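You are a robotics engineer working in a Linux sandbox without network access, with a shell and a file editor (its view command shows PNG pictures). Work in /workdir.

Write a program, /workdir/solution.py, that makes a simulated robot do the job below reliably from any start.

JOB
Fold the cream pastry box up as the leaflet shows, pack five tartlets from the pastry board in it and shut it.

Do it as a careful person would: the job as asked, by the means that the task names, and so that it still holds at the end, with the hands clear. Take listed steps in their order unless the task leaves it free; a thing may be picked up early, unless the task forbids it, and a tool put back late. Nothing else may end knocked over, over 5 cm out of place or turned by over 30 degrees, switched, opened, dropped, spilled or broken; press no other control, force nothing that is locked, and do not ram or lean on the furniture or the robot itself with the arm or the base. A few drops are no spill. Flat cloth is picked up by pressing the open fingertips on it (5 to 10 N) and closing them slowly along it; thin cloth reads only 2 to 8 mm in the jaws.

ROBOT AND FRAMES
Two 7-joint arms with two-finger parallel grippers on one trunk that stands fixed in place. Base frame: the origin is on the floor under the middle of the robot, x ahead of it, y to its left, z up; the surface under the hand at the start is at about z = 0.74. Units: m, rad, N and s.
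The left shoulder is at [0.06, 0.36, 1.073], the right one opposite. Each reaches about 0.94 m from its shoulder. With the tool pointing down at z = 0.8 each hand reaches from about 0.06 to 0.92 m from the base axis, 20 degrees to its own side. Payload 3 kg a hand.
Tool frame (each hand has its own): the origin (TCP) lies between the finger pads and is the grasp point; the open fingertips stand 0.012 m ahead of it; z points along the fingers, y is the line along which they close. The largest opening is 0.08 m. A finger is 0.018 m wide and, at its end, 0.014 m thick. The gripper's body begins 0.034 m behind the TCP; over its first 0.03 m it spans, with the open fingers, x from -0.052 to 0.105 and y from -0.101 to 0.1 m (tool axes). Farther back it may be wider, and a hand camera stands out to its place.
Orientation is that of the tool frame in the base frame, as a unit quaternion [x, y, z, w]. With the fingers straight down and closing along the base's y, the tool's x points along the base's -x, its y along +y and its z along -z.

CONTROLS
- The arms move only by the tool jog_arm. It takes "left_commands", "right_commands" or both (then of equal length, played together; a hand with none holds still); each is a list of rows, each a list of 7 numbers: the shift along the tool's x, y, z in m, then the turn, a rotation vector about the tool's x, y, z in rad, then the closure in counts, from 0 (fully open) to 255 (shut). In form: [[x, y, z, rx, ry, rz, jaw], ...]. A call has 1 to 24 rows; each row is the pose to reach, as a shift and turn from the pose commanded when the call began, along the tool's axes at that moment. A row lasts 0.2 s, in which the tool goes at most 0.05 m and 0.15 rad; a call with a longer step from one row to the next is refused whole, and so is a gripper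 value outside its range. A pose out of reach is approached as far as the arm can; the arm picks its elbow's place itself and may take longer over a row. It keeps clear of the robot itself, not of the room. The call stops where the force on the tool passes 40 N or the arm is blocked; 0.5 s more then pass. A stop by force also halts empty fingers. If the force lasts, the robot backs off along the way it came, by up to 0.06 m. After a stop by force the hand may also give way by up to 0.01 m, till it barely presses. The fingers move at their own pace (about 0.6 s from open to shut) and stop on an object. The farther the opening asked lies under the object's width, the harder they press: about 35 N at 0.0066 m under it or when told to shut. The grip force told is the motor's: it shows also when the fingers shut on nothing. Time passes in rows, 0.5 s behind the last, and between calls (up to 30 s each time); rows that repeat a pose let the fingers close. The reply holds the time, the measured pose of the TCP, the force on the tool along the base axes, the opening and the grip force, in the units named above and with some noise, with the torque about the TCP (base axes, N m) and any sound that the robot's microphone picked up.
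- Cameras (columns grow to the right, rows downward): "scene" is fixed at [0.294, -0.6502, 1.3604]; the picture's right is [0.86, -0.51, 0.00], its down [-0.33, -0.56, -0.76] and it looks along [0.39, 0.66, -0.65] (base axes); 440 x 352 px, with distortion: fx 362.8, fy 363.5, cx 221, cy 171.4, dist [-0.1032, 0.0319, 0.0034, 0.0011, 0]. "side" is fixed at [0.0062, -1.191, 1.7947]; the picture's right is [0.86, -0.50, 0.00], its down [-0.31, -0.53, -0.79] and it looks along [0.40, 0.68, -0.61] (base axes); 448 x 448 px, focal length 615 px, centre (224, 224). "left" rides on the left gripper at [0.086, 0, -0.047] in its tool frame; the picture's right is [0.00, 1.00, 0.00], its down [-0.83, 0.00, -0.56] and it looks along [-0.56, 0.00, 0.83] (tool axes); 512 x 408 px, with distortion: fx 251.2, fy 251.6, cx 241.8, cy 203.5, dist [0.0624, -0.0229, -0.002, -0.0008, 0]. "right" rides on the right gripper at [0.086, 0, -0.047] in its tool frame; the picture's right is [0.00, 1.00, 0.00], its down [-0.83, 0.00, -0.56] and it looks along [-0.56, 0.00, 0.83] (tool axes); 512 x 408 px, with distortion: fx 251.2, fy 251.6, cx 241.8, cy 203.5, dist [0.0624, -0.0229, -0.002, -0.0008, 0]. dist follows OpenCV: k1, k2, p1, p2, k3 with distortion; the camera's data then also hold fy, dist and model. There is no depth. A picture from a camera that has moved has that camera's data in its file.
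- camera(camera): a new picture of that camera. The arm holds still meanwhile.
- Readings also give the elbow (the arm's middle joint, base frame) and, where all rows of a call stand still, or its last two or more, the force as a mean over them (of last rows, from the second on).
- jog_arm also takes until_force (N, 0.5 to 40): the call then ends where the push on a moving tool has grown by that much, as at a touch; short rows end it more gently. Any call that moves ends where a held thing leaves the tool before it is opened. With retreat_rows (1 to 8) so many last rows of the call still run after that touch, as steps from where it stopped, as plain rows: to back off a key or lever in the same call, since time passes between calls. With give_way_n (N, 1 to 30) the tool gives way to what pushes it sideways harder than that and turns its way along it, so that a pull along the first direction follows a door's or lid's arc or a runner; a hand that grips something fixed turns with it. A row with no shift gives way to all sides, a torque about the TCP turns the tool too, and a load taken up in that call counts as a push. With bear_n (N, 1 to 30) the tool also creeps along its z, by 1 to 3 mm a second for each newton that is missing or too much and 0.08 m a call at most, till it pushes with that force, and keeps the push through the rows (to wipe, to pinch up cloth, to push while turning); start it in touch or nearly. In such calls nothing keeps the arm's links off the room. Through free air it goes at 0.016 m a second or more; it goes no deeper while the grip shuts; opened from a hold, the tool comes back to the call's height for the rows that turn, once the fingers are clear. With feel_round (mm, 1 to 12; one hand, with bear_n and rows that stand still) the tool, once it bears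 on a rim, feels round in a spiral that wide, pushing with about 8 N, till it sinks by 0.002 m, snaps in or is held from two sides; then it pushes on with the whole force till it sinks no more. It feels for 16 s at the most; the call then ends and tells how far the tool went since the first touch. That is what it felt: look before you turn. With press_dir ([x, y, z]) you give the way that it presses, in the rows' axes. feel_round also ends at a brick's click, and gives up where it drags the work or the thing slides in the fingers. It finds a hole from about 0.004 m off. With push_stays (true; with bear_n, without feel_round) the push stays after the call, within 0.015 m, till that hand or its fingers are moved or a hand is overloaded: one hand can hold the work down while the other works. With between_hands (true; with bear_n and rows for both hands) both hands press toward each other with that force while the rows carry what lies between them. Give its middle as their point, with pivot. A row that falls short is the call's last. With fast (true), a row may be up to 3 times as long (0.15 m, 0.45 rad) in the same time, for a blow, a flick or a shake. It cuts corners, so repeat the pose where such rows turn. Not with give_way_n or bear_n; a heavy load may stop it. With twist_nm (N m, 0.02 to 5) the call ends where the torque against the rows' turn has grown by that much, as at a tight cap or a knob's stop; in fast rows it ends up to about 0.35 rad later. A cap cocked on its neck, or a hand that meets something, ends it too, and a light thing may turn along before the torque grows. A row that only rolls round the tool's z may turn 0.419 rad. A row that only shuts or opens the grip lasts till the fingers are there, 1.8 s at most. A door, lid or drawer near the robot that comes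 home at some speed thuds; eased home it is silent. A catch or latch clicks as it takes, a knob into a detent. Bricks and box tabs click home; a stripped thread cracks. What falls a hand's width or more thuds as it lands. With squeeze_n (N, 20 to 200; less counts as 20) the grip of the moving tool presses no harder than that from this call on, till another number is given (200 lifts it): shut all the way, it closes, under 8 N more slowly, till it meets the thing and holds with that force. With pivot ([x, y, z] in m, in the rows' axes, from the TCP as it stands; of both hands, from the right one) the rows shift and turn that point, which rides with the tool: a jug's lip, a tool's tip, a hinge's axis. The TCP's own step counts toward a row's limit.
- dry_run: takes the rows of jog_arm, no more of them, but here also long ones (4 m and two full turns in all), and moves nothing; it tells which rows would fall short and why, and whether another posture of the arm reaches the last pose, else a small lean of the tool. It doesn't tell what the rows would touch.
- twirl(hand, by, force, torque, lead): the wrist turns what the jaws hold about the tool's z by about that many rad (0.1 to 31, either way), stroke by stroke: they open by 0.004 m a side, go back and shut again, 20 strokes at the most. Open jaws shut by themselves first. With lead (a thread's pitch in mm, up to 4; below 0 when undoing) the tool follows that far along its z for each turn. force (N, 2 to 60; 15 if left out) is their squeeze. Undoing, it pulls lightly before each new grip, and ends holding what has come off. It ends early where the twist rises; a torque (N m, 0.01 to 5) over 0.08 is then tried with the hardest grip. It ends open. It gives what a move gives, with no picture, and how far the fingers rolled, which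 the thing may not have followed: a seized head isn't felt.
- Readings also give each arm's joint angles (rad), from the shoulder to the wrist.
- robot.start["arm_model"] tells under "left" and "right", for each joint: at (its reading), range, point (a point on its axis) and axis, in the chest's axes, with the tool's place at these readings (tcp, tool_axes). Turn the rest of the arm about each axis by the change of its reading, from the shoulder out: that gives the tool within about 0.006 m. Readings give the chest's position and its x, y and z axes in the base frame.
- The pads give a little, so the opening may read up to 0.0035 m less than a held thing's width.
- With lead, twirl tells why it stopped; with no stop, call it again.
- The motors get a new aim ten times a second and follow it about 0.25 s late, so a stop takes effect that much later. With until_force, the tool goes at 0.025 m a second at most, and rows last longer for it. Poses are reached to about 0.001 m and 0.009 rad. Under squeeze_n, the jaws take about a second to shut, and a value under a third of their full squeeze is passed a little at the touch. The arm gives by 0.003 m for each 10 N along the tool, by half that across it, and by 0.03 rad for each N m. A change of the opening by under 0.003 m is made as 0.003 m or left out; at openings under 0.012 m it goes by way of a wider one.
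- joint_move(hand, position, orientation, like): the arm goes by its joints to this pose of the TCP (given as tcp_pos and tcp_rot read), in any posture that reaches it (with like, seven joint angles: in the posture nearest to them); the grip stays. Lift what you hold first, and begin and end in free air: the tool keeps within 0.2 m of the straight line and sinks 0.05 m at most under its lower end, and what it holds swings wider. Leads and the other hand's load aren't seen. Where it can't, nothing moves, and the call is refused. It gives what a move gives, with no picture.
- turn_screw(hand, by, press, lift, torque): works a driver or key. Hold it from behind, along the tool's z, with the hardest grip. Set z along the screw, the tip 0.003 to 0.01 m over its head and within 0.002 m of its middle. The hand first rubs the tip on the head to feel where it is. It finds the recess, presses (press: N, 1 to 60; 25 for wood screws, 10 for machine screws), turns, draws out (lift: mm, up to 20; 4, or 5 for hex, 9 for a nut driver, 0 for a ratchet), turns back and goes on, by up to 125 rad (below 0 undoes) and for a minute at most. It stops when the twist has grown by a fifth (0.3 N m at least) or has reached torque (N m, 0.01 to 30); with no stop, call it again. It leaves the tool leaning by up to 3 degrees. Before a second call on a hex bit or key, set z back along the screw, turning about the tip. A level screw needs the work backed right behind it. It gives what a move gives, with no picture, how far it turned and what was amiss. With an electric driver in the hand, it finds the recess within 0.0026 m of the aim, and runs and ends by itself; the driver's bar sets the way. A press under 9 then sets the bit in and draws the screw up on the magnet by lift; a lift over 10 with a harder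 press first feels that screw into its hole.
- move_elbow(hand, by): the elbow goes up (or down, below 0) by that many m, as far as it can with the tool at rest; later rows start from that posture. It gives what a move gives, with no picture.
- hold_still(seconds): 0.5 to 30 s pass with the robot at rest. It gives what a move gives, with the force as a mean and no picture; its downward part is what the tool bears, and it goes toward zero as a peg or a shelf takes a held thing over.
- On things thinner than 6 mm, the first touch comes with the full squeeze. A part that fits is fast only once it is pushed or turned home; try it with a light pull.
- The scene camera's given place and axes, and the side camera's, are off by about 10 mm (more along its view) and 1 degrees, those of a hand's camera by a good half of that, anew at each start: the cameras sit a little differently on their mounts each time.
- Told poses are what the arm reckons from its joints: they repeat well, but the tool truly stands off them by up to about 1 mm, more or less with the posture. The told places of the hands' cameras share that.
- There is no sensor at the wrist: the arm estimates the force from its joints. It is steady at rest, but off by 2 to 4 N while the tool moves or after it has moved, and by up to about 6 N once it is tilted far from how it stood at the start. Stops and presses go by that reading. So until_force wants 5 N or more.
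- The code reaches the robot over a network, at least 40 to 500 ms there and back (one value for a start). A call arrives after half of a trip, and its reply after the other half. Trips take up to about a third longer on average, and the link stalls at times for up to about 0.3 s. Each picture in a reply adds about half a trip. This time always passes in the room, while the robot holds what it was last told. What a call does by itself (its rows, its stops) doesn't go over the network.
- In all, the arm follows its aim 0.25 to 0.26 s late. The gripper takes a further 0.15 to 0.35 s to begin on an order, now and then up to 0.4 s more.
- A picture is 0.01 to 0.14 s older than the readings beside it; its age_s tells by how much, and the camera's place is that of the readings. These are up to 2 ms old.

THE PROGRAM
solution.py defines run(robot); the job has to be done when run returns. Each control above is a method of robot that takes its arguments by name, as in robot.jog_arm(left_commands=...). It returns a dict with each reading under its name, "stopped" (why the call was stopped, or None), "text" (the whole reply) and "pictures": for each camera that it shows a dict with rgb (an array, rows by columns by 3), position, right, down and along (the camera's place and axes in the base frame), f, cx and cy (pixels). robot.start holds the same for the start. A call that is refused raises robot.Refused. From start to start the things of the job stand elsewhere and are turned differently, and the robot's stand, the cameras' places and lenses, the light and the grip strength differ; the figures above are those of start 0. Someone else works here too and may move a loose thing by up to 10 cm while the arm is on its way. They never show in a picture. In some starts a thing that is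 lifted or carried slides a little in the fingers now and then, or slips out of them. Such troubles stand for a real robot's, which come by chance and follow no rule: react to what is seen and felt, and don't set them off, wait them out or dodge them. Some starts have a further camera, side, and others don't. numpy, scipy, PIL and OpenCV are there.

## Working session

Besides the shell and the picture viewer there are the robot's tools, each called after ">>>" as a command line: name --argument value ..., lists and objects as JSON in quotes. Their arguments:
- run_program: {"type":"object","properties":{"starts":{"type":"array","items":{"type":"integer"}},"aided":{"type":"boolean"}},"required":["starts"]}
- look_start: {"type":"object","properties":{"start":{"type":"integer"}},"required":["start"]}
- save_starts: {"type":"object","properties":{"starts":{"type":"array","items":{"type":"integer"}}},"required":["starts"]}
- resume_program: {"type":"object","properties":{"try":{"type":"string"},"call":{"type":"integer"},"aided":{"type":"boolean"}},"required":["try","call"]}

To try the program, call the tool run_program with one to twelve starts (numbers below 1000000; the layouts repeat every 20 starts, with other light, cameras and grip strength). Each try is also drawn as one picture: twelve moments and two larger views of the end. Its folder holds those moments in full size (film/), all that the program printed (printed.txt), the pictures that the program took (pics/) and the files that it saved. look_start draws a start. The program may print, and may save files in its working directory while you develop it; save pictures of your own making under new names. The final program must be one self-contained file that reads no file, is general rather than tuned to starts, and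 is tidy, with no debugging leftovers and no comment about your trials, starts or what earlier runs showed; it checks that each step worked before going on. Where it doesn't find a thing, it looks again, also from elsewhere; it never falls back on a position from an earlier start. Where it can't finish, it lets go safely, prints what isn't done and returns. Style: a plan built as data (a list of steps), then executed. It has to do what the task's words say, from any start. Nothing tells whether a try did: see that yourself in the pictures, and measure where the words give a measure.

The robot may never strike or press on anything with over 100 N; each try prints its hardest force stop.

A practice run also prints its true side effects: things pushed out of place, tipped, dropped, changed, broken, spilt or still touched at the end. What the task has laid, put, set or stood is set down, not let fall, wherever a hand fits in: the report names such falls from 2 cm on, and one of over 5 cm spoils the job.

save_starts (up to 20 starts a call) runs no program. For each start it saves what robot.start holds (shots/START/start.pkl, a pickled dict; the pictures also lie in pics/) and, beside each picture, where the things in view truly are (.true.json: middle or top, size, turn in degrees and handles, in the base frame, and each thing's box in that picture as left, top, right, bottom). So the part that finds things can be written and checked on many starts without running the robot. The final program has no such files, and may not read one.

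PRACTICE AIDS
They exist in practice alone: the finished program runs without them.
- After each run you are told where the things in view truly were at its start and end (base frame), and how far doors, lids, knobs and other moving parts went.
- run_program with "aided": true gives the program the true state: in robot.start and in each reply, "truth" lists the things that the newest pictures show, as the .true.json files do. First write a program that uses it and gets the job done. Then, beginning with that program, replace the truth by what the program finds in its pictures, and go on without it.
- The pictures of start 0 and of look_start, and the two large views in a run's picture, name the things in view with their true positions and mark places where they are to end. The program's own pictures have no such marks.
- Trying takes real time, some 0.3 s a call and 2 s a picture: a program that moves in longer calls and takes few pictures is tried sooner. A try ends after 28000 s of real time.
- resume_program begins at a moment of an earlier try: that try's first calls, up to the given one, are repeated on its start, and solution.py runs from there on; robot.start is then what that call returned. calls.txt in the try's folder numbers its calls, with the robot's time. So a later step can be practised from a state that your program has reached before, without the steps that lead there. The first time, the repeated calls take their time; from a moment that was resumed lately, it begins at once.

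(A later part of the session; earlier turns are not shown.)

```bash
cd /workdir; cat lib0.py; cat ops.py
```

```text
import numpy as np, json, time
from scipy.spatial.transform import Rotation as Rot
from PIL import Image
np.set_printoptions(suppress=True,linewidth=160)
HANDS=('left','right')
def log(*a):
    with open('log.txt','a') as f: print(*a,file=f)
def unit(v):
    v=np.array(v,float); return v/np.linalg.norm(v)
def frame(z,y=None,x=None):
    z=unit(z)
    if y is not None:
        x=unit(np.cross(y,z))
    else:
        x=np.array(x,float); x=unit(x-z*(x@z))
    return np.column_stack([x,np.cross(z,x),z])
def rz(d): return Rot.from_euler('z',d,degrees=True).as_matrix()
def ry(d): return Rot.from_euler('y',d,degrees=True).as_matrix()
def rx(d): return Rot.from_euler('x',d,degrees=True).as_matrix()
def jawof(gap): return float(np.clip(255*(1-gap/0.08),0,255))
CAMP=np.array([0.086,0,-0.047]); CAMR=np.array([[0,1,0],[-0.828,0,-0.561],[-0.561,0,0.828]]).T
def campose(pos,target,right):
    z=unit(np.array(target)-pos); x=np.array(right,float); x=unit(x-z*(x@z)); C=np.column_stack([x,np.cross(z,x),z])
    R=Rot.from_matrix(C@CAMR.T).as_matrix()
    return np.array(pos)-R@CAMP,R
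class Arms:
    def __init__(s,robot):
        s.r=robot; s.last=robot.start; s.p={}; s.R={}; s.jaw={}; s.parts={}; s.n=0
        for h in HANDS:
            s.sync(h); s.jaw[h]=jawof(robot.start[h+'_finger_gap'])
        s.note(robot.start)
        if STATE and abs(STATE['t']-robot.start['time_s'])<0.11:
            for h in HANDS: s.p[h]=np.array(STATE['p'][h]); s.R[h]=np.array(STATE['R'][h]); s.jaw[h]=STATE['jaw'][h]
            log('state restored')
    def keep(s):
        with open('state.txt','a') as f: print(json.dumps(dict(t=s.last['time_s'],p={h:s.p[h].tolist() for h in HANDS},R={h:s.R[h].tolist() for h in HANDS},jaw=s.jaw,q={h:s.last[h+'_joint angles'] for h in HANDS})),file=f)
    def note(s,r):
        s.fresh=[]
        for t in r.get('truth') or []:
            n=t['name'].replace('cream pastry box','').strip() or 'box'
            s.parts[n]=t; s.fresh.append(n)
    def angles(s):
        b=s.parts['box']
        sh=lambda n:''.join(w[0] for w in n.split()).upper() if ' ' in n else n
        return f"box {b['centre']} {b['yaw']} t{b['tilt']} "+' '.join(f"{sh(n)}={s.parts[n]['now']:.0f}" for n in sorted(s.fresh) if abs(s.parts[n].get('now',0))>0.6)
    def sync(s,h):
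        s.p[h]=np.array(s.last[h+'_tcp_pos']); s.R[h]=Rot.from_quat(s.last[h+'_tcp_rot']).as_matrix()
    def cam(s,c):
        r=s.r.camera(camera=c); s.note(r); return r['pictures'][c]
    def play(s,paths,tag='',depth=0,**kw):
        """paths: hand -> list of (p,R,jaw)"""
        n=max(len(v) for v in paths.values())
        paths={h:list(v)+[v[-1]]*(n-len(v)) for h,v in paths.items()}
        for k in range(0,n,24):
            args={h+'_commands':[[float(a) for a in (*(s.R[h].T@(q-s.p[h])),*Rot.from_matrix(s.R[h].T@Q).as_rotvec(),j)] for q,Q,j in v[k:k+24]] for h,v in paths.items()}
            s.last=s.r.jog_arm(**args,**kw); s.note(s.last); s.n+=1
            for h,v in paths.items(): s.p[h],s.R[h],s.jaw[h]=v[k:k+24][-1]
            extra=[l for l in s.last['text'].split('\n') if not l.startswith(('time_s','left_','right_','chest','left joints','right joints'))]
            msg=f"[{s.last['time_s']:.1f}] {tag} "
            for h in paths:
                e=(np.array(s.last[h+'_tcp_pos'])-s.p[h])*1000
                er=np.degrees(Rot.from_matrix(s.R[h].T@Rot.from_quat(s.last[h+'_tcp_rot']).as_matrix()).magnitude())
                msg+=f"{h[0]}: e{np.round(e,1)} {er:.1f} F{np.array(s.last[h+'_ft_force'])} g{s.last[h+'_finger_gap']*1000:.1f} "
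            log(msg,'|',s.angles() if s.fresh else '',*[e.split(';')[0] for e in extra if 'so far' not in e])
            if s.last['stopped'] or any('short' in l or 'reach' in l for l in extra):
                for h in paths: s.sync(h)
                s.keep()
                if 'left the tool' in (s.last['stopped'] or '') and depth<4: return s.play({h:s.line(h,[v[-1]]*2,0.005) for h,v in paths.items()},tag+'+',depth+1,**kw)
                if not kw.get('until_force'): raise SystemExit
                break
            s.keep()
        return s.last
    def line(s,h,way,step=0.04,rstep=0.14):
        out=[]; p0,R0,j0=s.p[h],s.R[h],s.jaw[h]
        for w in way:
            p=np.array(w[0],float); R=R0 if len(w)<2 or w[1] is None else w[1]; j=j0 if len(w)<3 else w[2]
            rv=Rot.from_matrix(R0.T@R).as_rotvec()
            n=int(max(1,np.ceil(np.linalg.norm(p-p0)/step),np.ceil(np.linalg.norm(rv)/rstep)))
            out+=[(p0+(p-p0)*i/n,R0@Rot.from_rotvec(rv*i/n).as_matrix(),j) for i in range(1,n+1)]
            p0,R0,j0=p,R,j
        return out
    def go(s,h,p,R=None,jaw=None,step=0.04,tag='',**kw):
        return s.play({h:s.line(h,[(p,R,s.jaw[h] if jaw is None else jaw)],step)},tag,**kw)
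    def via(s,h,way,step=0.04,tag='',**kw):
        return s.play({h:s.line(h,way,step)},tag,**kw)
    def still(s,t=0.6,tag=''):
        r=s.r.hold_still(seconds=t); s.note(r); s.last=r; s.keep()
        log(f"[{r['time_s']:.1f}] still {tag}",'L',r.get('left_mean force'),'R',r.get('right_mean force'),s.angles() if s.fresh else '')
        return r
FLAT={'box':(0,0),'right side':(96.5,0),'left side':(-96.5,0),'back wall':(0,74),'front wall':(0,-74),'lid':(0,122),'wall top':(0,-122),'inner wall':(0,-129),'lid flap':(0,260)}
def boxpose(A):
    """least-squares pose from the true pivots that lie on the table"""
    P=[];Q=[]
    for n,q in FLAT.items():
        if n not in A.fresh: continue
        t=A.parts[n]; p=t.get('pivot',t['centre'])
        if p[2]<0.7435: P.append(p[:2]);Q.append(np.array(q)/1000)
    P=np.array(P);Q=np.array(Q);b=A.parts['box']
    yaw=b['yaw']
    if len(P)>3:
        p=P-P.mean(0);q=Q-Q.mean(0)
        y=np.degrees(np.arctan2((q[:,0]*p[:,1]-q[:,1]*p[:,0]).sum(),(p*q).sum()))
        yaw+=np.clip((y-yaw+180)%360-180,-0.5,0.5)
    B=rz(yaw); o=P.mean(0)-B[:2,:2]@Q.mean(0)
    return np.array([*o,0.74]),B
Z=np.array([0,0,1.])
def snap(robot,fn):
    if type(robot).__name__=='Sim': robot.save('tmp/'+fn+'.pkl')
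X=np.array([1.,0,0]); Y=np.array([0,1.,0])
cosd=lambda a:np.cos(np.radians(a)); sind=lambda a:np.sin(np.radians(a))
TIP,HALF=12.0,8.5
PARK={'right':((0.62,-0.42,0.92),[-1.25,0.65,1.22,2.11,-0.78,0.94,-1.16]),'left':((0.60,0.06,0.92),[-0.19,0.52,0.75,1.93,-0.46,0.87,-0.77])}
class Job:
    def __init__(s,robot):
        s.A=Arms(robot); s.look()
    def look(s):
        s.o,s.B=boxpose(s.A)
    def pose(s,pt,across,side,gap,lean=0,tilt=0,pad=0):
        """pt (box mm): the low point of the tips' middle, or of the pad on the +across (pad=1) / -across (pad=-1) side"""
        T=Rot.from_rotvec(np.cross(across,Z)*np.radians(tilt)).as_matrix()
        z=T@(-Z*cosd(lean)-side*sind(lean)); x=T@(side*cosd(lean)-Z*sind(lean))
        p=np.array(pt,float)-T@across*pad*gap/2-z*TIP+Z*HALF*abs(sind(lean))
        return s.o+s.B@p/1000,s.B@frame(z,x=x),jawof(gap/1000)
    def az(s,h,R):
        a=np.degrees(np.arctan2(R[1,0],R[0,0])); lo=70 if h=='right' else -70
        return (a-lo)%360+lo
    def route(s,h,goal,safe=0.86):
        A=s.A; p0,R0=A.p[h],A.R[h]; p,R,j=goal
        a=np.array([*p0[:2],max(p0[2],safe)]); b=np.array([*p[:2],max(p[2],safe)])
        way=[(a,R0,A.jaw[h])] if a[2]>p0[2]+1e-4 else []
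        a0,a1=s.az(h,R0),s.az(h,R)
        if abs(a1-a0)>120: m=(a0+a1)/2; way.append(((a+b)/2,frame(-Z,x=[cosd(m),sind(m),0]),j))
        return A.line(h,way+[(b,R,j),(p,R,j)],0.045)
    def move(s,tag='',**goals):
        return s.A.play({h:s.route(h,g) for h,g in goals.items()},tag)
    def park(s,h):
        return (np.array(PARK[h][0]),frame(-Z,x=[0,1 if h=='left' else -1,0]),0)
    def home(s,h):
        A=s.A; p,R,_=s.park(h)
        A.last=A.r.joint_move(hand=h,position=p.tolist(),orientation=Rot.from_matrix(R).as_quat().tolist(),like=PARK[h][1]); A.note(A.last); A.sync(h); A.keep()
        log('home',h,A.last[h+'_joint angles'],A.last[h+'_tcp_pos'])
    def hold(s,h,xy,across,side,gap,lean,press=10):
        A=s.A
        s.move('to hold',**{h:s.pose((*xy,9),across,side,gap,lean)})
        A.via(h,[s.pose((*xy,3-press),across,side,gap,lean)],step=0.003,tag='hold')
    def brace(s,h,u,d=7):
        s.A.go(h,s.A.p[h]+s.B@u*d/1000,step=0.004,tag='brace'); s.look()
    def lift(s,h,dz=0.012):
        s.A.go(h,s.A.p[h]+Z*(dz+0.01),step=0.008,tag='lift')
    def angle(s,name,default=None):
        A=s.A
        if name in A.fresh: return A.parts[name]['now']
        log('no truth for',name); return default
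    def err(s,h): return s.B.T@(np.array(s.A.last[h+'_tcp_pos'])-s.A.p[h])*1000
    def dwell(s,t): s.A.still(t)
    def seat(s,h,at,u,r,z,give):
        """pad against the edge at r until the arm gives by `give`; returns the depth"""
        A=s.A; e=s.err(h); z-=e[2]; d=give+1
        A.via(h,[at(r+5,max(z,0)+3),at(r+4,z),at(r-d,z-1)],step=0.003,tag='in')
        for k in range(3):
            miss=give-(s.err(h)-e)@u
            if abs(miss)<0.7: break
            d+=miss*1.4; A.via(h,[at(r-d,z-1)],step=0.003,tag='in+')
        return d,e
    def crack(s,h,name,hinge,u,side,L,give=4.3,top=25,lean=0):
        A=s.A; hinge=np.array([*hinge,0.])
        at=lambda r,z:s.pose(hinge+u*r+Z*z,u,side,80,lean,-2.5,pad=1)
        s.move('to edge',**{h:at(L+8,8)})
        for z in (-1.2,-2,0.8,-1.2,-2):
            s.look(); d,e=s.seat(h,at,u,L,z,give)
            cuts=np.linspace(0,top,1+round(L*top/900)+0)
            for a,b in zip(cuts,cuts[1:]):
                A.via(h,[at(L*cosd(t)-d-min(1,t/10),L*sind(t)-e[2]) for t in np.linspace(a,b,7)[1:]],tag=f'arc{b:.0f}')
                held=(s.err(h)-e)@u
                if held<1.2: break
                d+=np.clip(give-held,-1.5,1.5)
            if held>1.2: s.dwell(2)
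            A.via(h,[at(L+6,L*sind(top)-8),at(L+8,8)],step=0.01,tag='release')
            if held>1.2: return True
        raise SystemExit
    def raise_panel(s,h,name,hinge,u,side,L,lean=20,give=4,top=50,gap=80,over=False):
        A=s.A; hinge=np.array([*hinge,0.]); s.look(); rest=0 if over else s.angle(name,8)
        at=lambda r,z:s.pose(hinge+u*r+Z*z,u,side,gap,lean,-12 if over else -2.5,pad=1)
        (s.move('to edge',**{h:at(L+8,8)}) if over else A.via(h,[at(L+8,8)],tag='regrip')); z=-6 if over else max(2.5,L*sind(rest)-7)
        d,e=s.seat(h,at,u,L*cosd(rest),z,give)
        A.via(h,[at(L*cosd(t)-d*np.clip((60-t)/35,0.25,1),z+L*(sind(t)-sind(rest))-e[2]) for t in np.linspace(rest,top,int(L/8)+3)[1:]],tag=f'arc{top}')
        s.look()
    def push_panel(s,h,hinge,u,side,L,start,end,lean=20):
        A=s.A; hinge=np.array([*hinge,0.]); r=L-9; s.look()
        at=lambda r,z:s.pose(hinge+u*r+Z*z,u,side,80,lean,-2.5,pad=1)
        s.move('to push',**{h:at(L+4,L*sind(start)+4)})
        A.via(h,[at(L+3,L*sind(start)-11)]+[at(L*cosd(t)+1.5-max(0,60-t)/10,L*sind(t)-9) if t<=90 else at(r*cosd(t)+1.5*sind(t),1.5+r*sind(t)-1.5*cosd(t)) for t in np.linspace(start,end,int((end-start)/6))],step=0.008,tag=f'push{end}')
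        s.dwell(6)
        A.via(h,[at(r*cosd(end)+8,r*sind(end)+10),at(4,L+2),at(22,L+14)],step=0.012,tag='off')
    def sides(s):
        A=s.A; s.look(); s.hold('left',(0,-40),X,-Y,80,22,12)
        for sx in (1,-1):
            n='right side' if sx>0 else 'left side'
            s.brace('left',X*sx,6 if sx>0 else 9)
            if sx<0: s.crack('right',n,(96.5*sx,22),X*sx,Y,48,lean=3)
            s.raise_panel('right',n,(96.5*sx,22),X*sx,Y,48,10,top=72,over=sx>0); s.dwell(3)
            A.via(h:='right',[(A.p[h]+s.B@X*sx*0.03,),(A.p[h]+s.B@X*sx*0.03+Z*0.03,)],step=0.012,tag='release')
        s.move(right=s.pose((0,60,120),X,Y,80,20)); s.lift('left'); s.look(); s.hold('left',(0,-108),X,-Y,80,20,10)
        for sx in (-1,1): s.push_panel('right',(96.5*sx,-20),X*sx,Y,48,36,139,20)
    def ear(s,h,sx,sy,end=154,lean=0,z=18):
        """the outer finger sweeps the ear round; then the jaws press it toward its side wall"""
        A=s.A; u=X*sx; side=Y*sy
        at=lambda x,y,gap=60,pad=1,z=z:s.pose((sx*x,sy*y,z),u,side,gap,lean,0,pad=pad)
        corner=lambda f,r:(98-r*sind(f)+1.5*cosd(f),79.7+r*cosd(f)+1.5*sind(f))
        sweep=lambda f:at(*corner(f,42+6*f/90)) if f<=90 else at(*np.add(corner(f,34),(-14,0)))
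        def press(f,room):
            x,y=corner(f,np.interp(f,(90,135),(32,41))); x+=min(1.5,room/4-1.5)
            return at(x,y,98-x+room,-1)
        s.look(); s.move('to ear',**{h:at(114,121.7,z=40)})
        A.via(h,[at(114,121.7)]+[sweep(f) for f in(*range(0,91,15),105,120,132)],step=0.009,tag='ear sweep'); s.dwell(1.5)
        A.via(h,[at(52,85),at(45,112),at(66,122,54,-1),at(66,100,54,-1)],step=0.025,tag='change')
        A.via(h,[press(*v) for v in((90,22),(105,20),(120,17),(135,12),(145,6),(end,0),(end,0))],step=0.009,tag='ear press'); s.dwell(6)
        A.via(h,[press(*v) for v in((145,8),(130,14),(110,20),(90,22),(78,22))]+[(press(78,22)[0]+Z*0.055,)],step=0.015,tag='ear off')
    def yaw(s): return np.degrees(np.arctan2(s.B[1,0],s.B[0,0]))%360
    def drag(s,d):
        A=s.A; h='right'; d=np.array([*d,0.]); b=s.B.T
        s.hold(h,(b@(-d*1000*0.12))[:2],b@X,b@-Y,80,20,press=4)
        A.play({h:A.line(h,[(A.p[h]+d/0.82,)],0.006)},'drag')
        s.lift(h); s.look()
    def swing(s,a):
        A=s.A; h='right'; sx=np.sign(a); u=X*sx
        at=lambda r,z:s.pose((sx*r,215,z),u,Y,80,10,-2.5,pad=1)
        s.move('to swing',**{h:at(141,10)})
        A.via(h,[at(140,4),at(139,1.3),at(132,1.3)],step=0.003,tag='in')
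        c=s.o+s.B@np.array([0,-0.04,0]); p,R=A.p[h],A.R[h]
        A.play({h:[(c+rz(t)@(p-c),rz(t)@R,0) for t in np.linspace(0,a,int(abs(a)/2)+2)[1:]]},'swing')
        A.via(h,[(A.p[h]+rz(a)@s.B@u*0.005,),(A.p[h]+rz(a)@s.B@u*0.005+Z*0.02,)],step=0.01,tag='off'); s.look()
    def place(s,goal=(0.60,-0.205)):
        for k in range(8):
            d=np.array(goal)-s.o[:2]; a=180-s.yaw(); n=np.linalg.norm(d); log('place',d,a)
            if n>(0.012 if abs(a)<3 else 0.03): s.drag(d*min(1,0.16/n))
            elif abs(a)>=3: s.swing(np.clip(a,-35,35))
            else: break
        s.move(right=s.park('right'))
    def pinch(s,h,sx,y,side,lean=15,r=27,ang=78):
        """take a side wall; at(ang, up, gap) is the hold with the wall at that angle and its foot lifted by up"""
        A=s.A; s.look(); at=lambda ang,up=0,g=0,r=r:s.pose((sx*(96.5+r*cosd(ang)-up*up/386),y,1.5+r*sind(ang)+up),X*sx,side,g,lean,ang-90)
        s.move('to pinch',**{h:at(ang,0,44,70)})
        A.via(h,[at(ang,0,44)],step=0.015,tag='down'); A.play({h:[at(ang,0,g) for g in(30,20,12,0,0,0)]},'pinch')
        return at
    def front_up(s,shift=0.07):
        A=s.A; h='left'; grip=s.pinch('right',-1,45,Y,20); up=50
        at=lambda y,z,l=22:s.pose((-62,y-8.7*cosd(l),z-17*sind(l)),X,-Y,12,l)
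        A.play({'right':[grip(78+12*k/6,up*k/6) for k in range(1,7)],h:s.route(h,at(-188,60))},'tip up')
        A.via(h,[at(-186,26),at(-170.5,26)],step=0.01,tag='under')
        A.play({'right':[grip(90-16*k/8,up*(1-k/8)) for k in range(1,9)],h:[at(-170.5+13*(k/8)**1.6,26+k/2) for k in range(1,9)]},'lower')
        r=lambda t:89-t/18
        for ts in((24,28,32,36),(42,48,56,64),(72,80,86)):
            A.via(h,[at(-74-(r(t)*cosd(t)+1.5*sind(t)),1.5+r(t)*sind(t)) for t in ts],step=0.012,tag='wall up')
        s.dwell(3)
        A.via(h,[at(-125,72),at(-170,72),at(-175,110)],step=0.012,tag='release')
        s.o=s.o-s.B@Y*shift
        A.play({'right':A.line('right',[grip(74)],0.012),h:A.line(h,[at(-175,110)],0.012)},'shift')
        return grip
    def chain(s,f,w,i,r):
        """point on the outer face, r along the inner wall, and its direction"""
        p=np.array([-74,1.5])
        for L,a in((48,f),(7,f+w),(r,f+w+i)): p=p+L*np.array([-cosd(a),sind(a)])
        return p-1.5*np.array([sind(a),cosd(a)]),a
    def tuck(s,grip,x=53,dy=0,dz=0,rep=lambda t:0):
        A=s.A; h='left'; s.o=s.o+0*Z
        at=lambda y,z,gap,t=0:s.pose((x,y+dy,z+dz),Y,X,gap,0,t,pad=1)
        def back(y,z,t,gap=12): return at(y-14*cosd(t),z-14*sind(t),gap,t)
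        s.move('to tuck',left=back(-168,48,22))
        A.via(h,[back(-155,50,22),back(-140,62,22),back(-125,74,22),back(-108,84,22)],step=0.008,tag='raise'); rep('raise')
        A.play({'right':A.line('right',[grip(90)],0.01),h:[back(-108+3*k,84+k,22) for k in range(1,4)]},'side'); rep('side')
        for f,w,t in((90,0,22),(90,20,18),(90,40,12),(90,60,6),(90,80,0)):
            p,a=s.chain(f,w,0,36); A.via(h,[back(*p,t,12+max(0,w-20)/2)],step=0.006,tag=f'roll{w}'); rep(w)
        for i in(10,25,40,55):
            p,a=s.chain(90,90,i,36); y=p[0]-(6 if i<20 else 0); A.via(h,[at(y,p[1],y+76.5)]*2,step=0.005,tag=f'down{i}'); rep(90+i)
    def squeeze(s,x=53,dy=0,dz=0,rep=lambda t:0,way=((-49,12,27),(-52,8,24),(-57,8,19),(-62,9,13),(-66,10,8),(-70.5,10,0),(-70.5,10,0),(-66.5,9,8),(-65.5,8,10),(-64,8,13),(-56,10,29))):
        A=s.A; h='left'
        at=lambda y,z,gap,t=0:s.pose((x,y+dy,z+dz),Y,X,gap,0,t,pad=1)
        for w in way: A.via(h,[at(*w)]*2,step=0.004,tag=f'squeeze{w}'); rep(w)
        A.via(h,[at(-56,80,29)],step=0.02,tag='up'); rep('up')
    def turned(s,g,c,axis,a,d=(0,0,0)):
        """pose g turned by a degrees about the box-frame axis through c, then shifted by d"""
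        T=Rot.from_rotvec(s.B@axis*np.radians(a)).as_matrix(); c=s.o+s.B@np.array(c)/1000
        return c+T@(g[0]-c)+s.B@np.array(d)/1000,T@g[1],g[2]
    def side_grip(s,gap=0,z=24,lean=30): return s.pose((96.5,-33,z),X,-Y,gap,lean)
    def take_side(s):
        A=s.A; s.look(); s.move(left=s.side_grip(36,72)); A.via('left',[s.side_grip(36)]+[s.side_grip(g) for g in(20,12,0,0,0)],step=0.015,tag='take')
    def free_side(s):
        s.A.via('left',[s.side_grip(24,22)]*4+[s.pose((96.5,y,z),X,-Y,24,30) for y,z in((-52,60),(-80,70),(-190,110))],step=0.02,tag='let go')
    def carry(s,goal,yaw=180):
        A=s.A; A.go('left',A.p['left']+Z*0.004,tag='up'); s.o=np.array([*goal,s.o[2]]); s.B=rz(yaw)
        A.via('left',[s.side_grip(0,28),s.side_grip()],step=0.012,tag='carry')
    def behind(s,y,z,lean=28,x=0):
        """the front corner of the open fingertips at (y, z)"""
        return s.pose((x,y+8.7*cosd(lean),z-17*max(0,sind(lean))),X,Y,80,lean)
    def on_lid(s,b,k,r,off=1.5):
        """point of the outer face r along the lid, with the back wall at b and the lid crease at k"""
        return np.array([74+48*cosd(b)+r*cosd(b+k)+off*sind(b+k),1.5+48*sind(b)+r*sind(b+k)-off*cosd(b+k)])
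    def lid_up(s,L,k0=0,top=40):
        A=s.A; h='right'; f=np.array([sind(28),cosd(28)])
        tip=lambda a:s.turned(s.side_grip(),(0,-75.5,0),X,a)
        edge=lambda b,e:s.behind(*(s.on_lid(b,k0,L)-f*e))
        y,z=s.on_lid(9-k0*0.75,k0,L)-f*24
        A.play({'left':[tip(a) for a in np.linspace(0,9,5)],h:s.route(h,s.behind(y+35,40))},'tip')
        A.via(h,[s.behind(y+30,z),s.behind(y,z)],step=0.008,tag='under')
        A.play({'left':[tip(a) for a in np.linspace(8,0,9)]+[s.side_grip(0,22),s.side_grip(0,20)]},'catch')
        A.via(h,[edge(b-k0*0.75,24-(b-9)/5) for b in range(12,63,5)],step=0.02,tag='lid up')
        A.via(h,[s.behind(*s.on_lid(b-k0*0.75,k0,L-14)) for b in range(66,91,6)],step=0.02,tag='lid up')
        A.via(h,[s.behind(*s.on_lid(90,k,L-14)) for k in np.linspace(max(k0,8),top,6)],step=0.02,tag='lid over')
    def lid_back(s):
        A=s.A; h='right'; s.dwell(2)
        front=lambda b,k,r=160:s.behind(*(s.on_lid(b,k,r,-1.5)-(17,0)),0)
        A.via(h,[s.behind(*s.on_lid(b,k,164)) for b,k in((90,25),(75,20),(55,18),(40,18))]+[s.behind(225,240,0),s.behind(90,255,0),front(62,22)],step=0.035,tag='round')
        A.via(h,[front(b,k) for b,k in((52,18),(42,15),(32,12),(22,9),(12,6),(4,4),(0,2),(0,0.5))],step=0.03,tag='lid back'); s.dwell(3)
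        A.via(h,[front(b,k) for b,k in((0,6),(6,14),(10,24))],step=0.03,tag='off')
    def hold_lid(s,x,y,z): return s.pose((x,y,z),X,-Y,80,22)
    def wing(s,sx,end=162):
        A=s.A; h='right'; u=X*sx; L=40; r=31; hold=lambda z:s.hold_lid(-24*sx,156,z)
        at=lambda r,z,t=0,l=12:s.pose((sx*(92+r),226,z),u,Y,80,l,t,pad=1)
        lean=lambda t:24*np.clip((85-t)/50,0,1)
        arc=lambda t:at(L*cosd(t)+1.5*sind(t)-8*sind(lean(t))-lean(t)/10,1.5+L*sind(t)-8*cosd(lean(t)),-lean(t)) if t<=90 else at(r*cosd(t)+1.5*sind(t),1.5+r*sind(t)-1.5*cosd(t))
        s.move('to wing',left=hold(40),right=at(L+18,30,-24)); A.via(h,[at(L+10,8,-24),arc(19)],step=0.008,tag='under')
        A.play({'left':A.line('left',[hold(19)],0.008)+[hold(z) for z in range(16,-3,-3)]},'catch')
        A.via(h,[arc(t) for t in range(25,91,5)],step=0.008,tag='wing up')
        A.via(h,[arc(t) for t in np.linspace(98,end,9)],step=0.008,tag='wing over'); s.dwell(6)
        A.via(h,[at(r*cosd(end)+8,r*sind(end)+10),at(4,L+2),at(22,L+14)],step=0.012,tag='off')
        A.via('left',[hold(40)],step=0.008,tag='lift')
    def flap(s,end=100):
        A=s.A; h='right'; L=40; r=31; hold=lambda z:s.hold_lid(20,176,z)
        at=lambda r,z,l=24:s.pose((-20,260+r+8.7*cosd(l),z-17*sind(l)),X,Y,12,l)
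        arc=lambda t:at(L*cosd(t)+1.5*sind(t)-4-np.clip(80-t,0,45)/12,1.5+L*sind(t)-9) if t<=66 else at(r*cosd(t)+1.5*sind(t),1.5+r*sind(t)-1.5*cosd(t))
        s.move('to flap',left=hold(45),right=at(L+14,50)); A.via(h,[at(L+12,13),arc(30)],step=0.008,tag='under')
        A.play({'left':A.line('left',[hold(22)],0.008)+[hold(z) for z in range(19,-3,-3)]},'catch')
        A.via(h,[arc(t) for t in np.linspace(36,end,12)],step=0.008,tag='flap up'); s.dwell(4)
        A.via(h,[at(25,35),at(35,60)],step=0.012,tag='off')
        A.via('left',[hold(45)],step=0.008,tag='lift')
    def on_flap(s,k,f,d):
        """point of the flap's outer face d from its crease, with the lid crease at k and the flap at f"""
        a=90+k+f
        return s.on_lid(90,k,138,0)+d*np.array([cosd(a),sind(a)])+1.5*np.array([sind(a),-cosd(a)])
    def wall_top(s,z,y=0,l=48): return s.pose((0,y-70.5+8.7*cosd(l),z),X,-Y,80,l)
    def close_lid(s,k0=7):
        A=s.A; h='right'; s.look(); f=np.array([sind(32),cosd(32)]); x=-18
        edge=lambda b,e:s.behind(*(s.on_lid(b-k0*0.75,k0,139.5)-f*e),32,x)
        at=lambda k,r:s.behind(*(s.on_lid(90,k,r)+(0,np.clip((k-62)/3.6,0,7.8))),28,x)
        s.move('to lid',left=s.wall_top(60),right=s.behind(325,60,32,x)); A.via('left',[s.wall_top(44)],step=0.003,tag='hold')
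        A.via(h,[s.behind(320,16,32,x),edge(9,14)],step=0.01,tag='under')
        A.via(h,[edge(b,16-(b-9)/12) for b in range(13,59,5)]+[s.behind(*s.on_lid(b-k0*0.75,k0,124),30,x) for b in range(66,91,6)],step=0.02,tag='lid up')
        A.via(h,[at(k,r) for k,r in((10,118),(17,115),(24,114),(30,114),(34,116),(38,117),(42,118))],step=0.012,tag='lid over')
        A.via('left',[s.wall_top(54),s.wall_top(58,-20),s.wall_top(75,-80)],step=0.012,tag='leave')
        A.via(h,[at(k,r) for k,r in((46,118),(50,118),(56,116),(61,114),(64,112))],step=0.006,tag='wings in')
    def straddle(s,k,y=78,z=38,x=0):
        """one fingertip behind the back wall, the other on the lid with its crease at k"""
        t=90-k+np.degrees(np.arcsin(((49.5-z)*sind(k)+1.5+(74-y)*cosd(k))/80))
        return s.pose((x,y,z),Y,X,80,0,-t,pad=1)
    def tuck_flap(s,f0=52,d=28,l=40,Y1=-58.5,dy=0,dz=0):
        A=s.A; s.look()
        at=lambda p:s.pose((18,p[0]-8.7*cosd(l)+dy,p[1]-17*sind(l)+dz),X,-Y,80,l)
        on=lambda k,a,d=d:at(s.on_flap(k,a-k,d)+(2,0))
        n=np.array([0,cosd(63),sind(63)]); flat=s.straddle(63,*s.on_lid(90,63,-14))
        spin=lambda a,r:s.turned(flat,(0,*s.on_lid(90,63,26)),n,a,(-18*a/90,*(s.on_lid(90,63,r)-s.on_lid(90,63,26))))
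        A.via('right',[spin(a,26+a*0.9) for a in range(90,-1,-10)]+[s.straddle(63,88,38),s.straddle(63)],step=0.012,tag='straddle')
        A.via('left',[at(s.on_flap(63,f0,d)+(-45,10)),at(s.on_flap(63,f0,d)+(-10,8))]+[on(63.5,a) for a in(118,130,142,154,160)],step=0.009,tag='on flap')
        for k,y,z in((66,Y1-1,79),(68,Y1-0.5,74),(70,Y1,69),(72,Y1,66),(74,Y1,65),(76,Y1,65),(78,Y1-1,65)):
            A.play({'left':A.line('left',[at((y,z))],0.003),'right':A.line('right',[s.straddle(k)],0.003)},f'down{k}')
        A.via('left',[at((-75,70)),at((-120,90))],step=0.008,tag='free')
        for k in(81,84,87,90,92): A.via('right',[s.straddle(k)],step=0.004,tag=f'home{k}')
        s.dwell(6)
        A.via('right',[s.straddle(85),s.straddle(70),s.straddle(60,90,60),s.pose((0,130,150),Y,X,80,0,-20,pad=1)],step=0.01,tag='off'); s.dwell(8)
    def shut(s): s.close_lid(); s.tuck_flap()
    def ears(s):
        s.ear('right',1,1); s.ear('right',-1,1)
        s.move(left=s.pose((0,-150,120),X,-Y,80,0),right=s.pose((0,135,120),X,Y,80,10)); s.look()
        s.hold('right',(0,110),X,Y,80,15,press=7)
        s.ear('left',1,-1,152); s.ear('left',-1,-1,152,lean=8)
        s.lift('right'); s.move(right=s.pose((0,36,100),X,Y,80,2),left=s.pose((0,-160,120),X,-Y,80,0))
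    def click(s):
        A=s.A; at=lambda g,r:s.pose((-96.5,45,1.5+r),-X,Y,g,20,0)
        A.via('right',[at(30,27)]*3+[at(30,80),s.pose((-60,200,120),X,Y,80,10)],step=0.02,tag='let go'); s.look()
        at=lambda z:s.pose((0,-69,z),X,-Y,80,0)
        s.move(left=at(58)); A.via('left',[at(42)],step=0.002,tag='press'); A.via('left',[at(60),at(100)],step=0.01,tag='off')
    def tray(s): grip=s.front_up(); s.tuck(grip); s.squeeze(); s.click()
    def lid(s):
        s.take_side(); s.carry((0.59,-0.10)); s.lid_up(178); s.lid_back(); s.free_side()
        for sx in(-1,1): s.look(); s.wing(sx)
        s.look(); s.flap()

    def tartlets(s):
        T=[np.array(t['centre']) for t in s.A.r.camera(camera='left')['truth']+s.A.r.camera(camera='side')['truth'] if t['name']=='tartlet']
        return sorted([t for t in T if t[2]>0.757],key=lambda t:np.linalg.norm(t[:2]-(0.06,0.36)))
    def pack(s):
        A=s.A; h='left'; s.look(); Rv=frame(-Z,x=[0,1,0])
        s.move(left=(np.array([0.60,0.18,0.93]),Rv,0),right=s.behind(340,110,20))
        for x,y in((41,37),(-41,37),(41,-33),(-41,-33),(0,2)):
            t=s.tartlets()[0]; v=np.array([*(t[:2]-(0.06,0.36)),0]); n=np.linalg.norm(v); v/=n; lean=np.clip((n-0.78)/0.003,0,30)
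            R=frame(-Z*cosd(lean)+v*sind(lean),x=v) if lean else Rv
            p=np.array([*t[:2],0.752+0.017+0.005*sind(lean)]); j=lambda g:jawof(g/1000)
            s.move('to tartlet',left=(p+Z*0.03,R,j(66))); A.via(h,[(p,R,j(66))],step=0.015,tag='down')
            A.play({h:[(p,R,j(g)) for g in(54,49,45,45,45)]},'grip'); log('grip force',A.last['left_gripper_force'])
            q,Q,_=s.pose((x,y,3+5+1+25*sind(lean)),X,-Y,45) if x else s.pose((x,y,9+25*sind(lean)),Y,X,45)
            s.move('to box',left=(q+Z*0.05,Q,j(45))); A.via(h,[(q+Z*0.01,),(q+Z*0.003,),(q,)],step=0.012,tag='lower')
            A.via(h,[(q,Q,j(52))]*4+[(q+Z*0.02,),(q+Z*0.11,)],step=0.025,tag='let go')
            s.look()
        log([t['centre'] for t in s.A.r.camera(camera='left')['truth'] if t['name']=='tartlet'])
```

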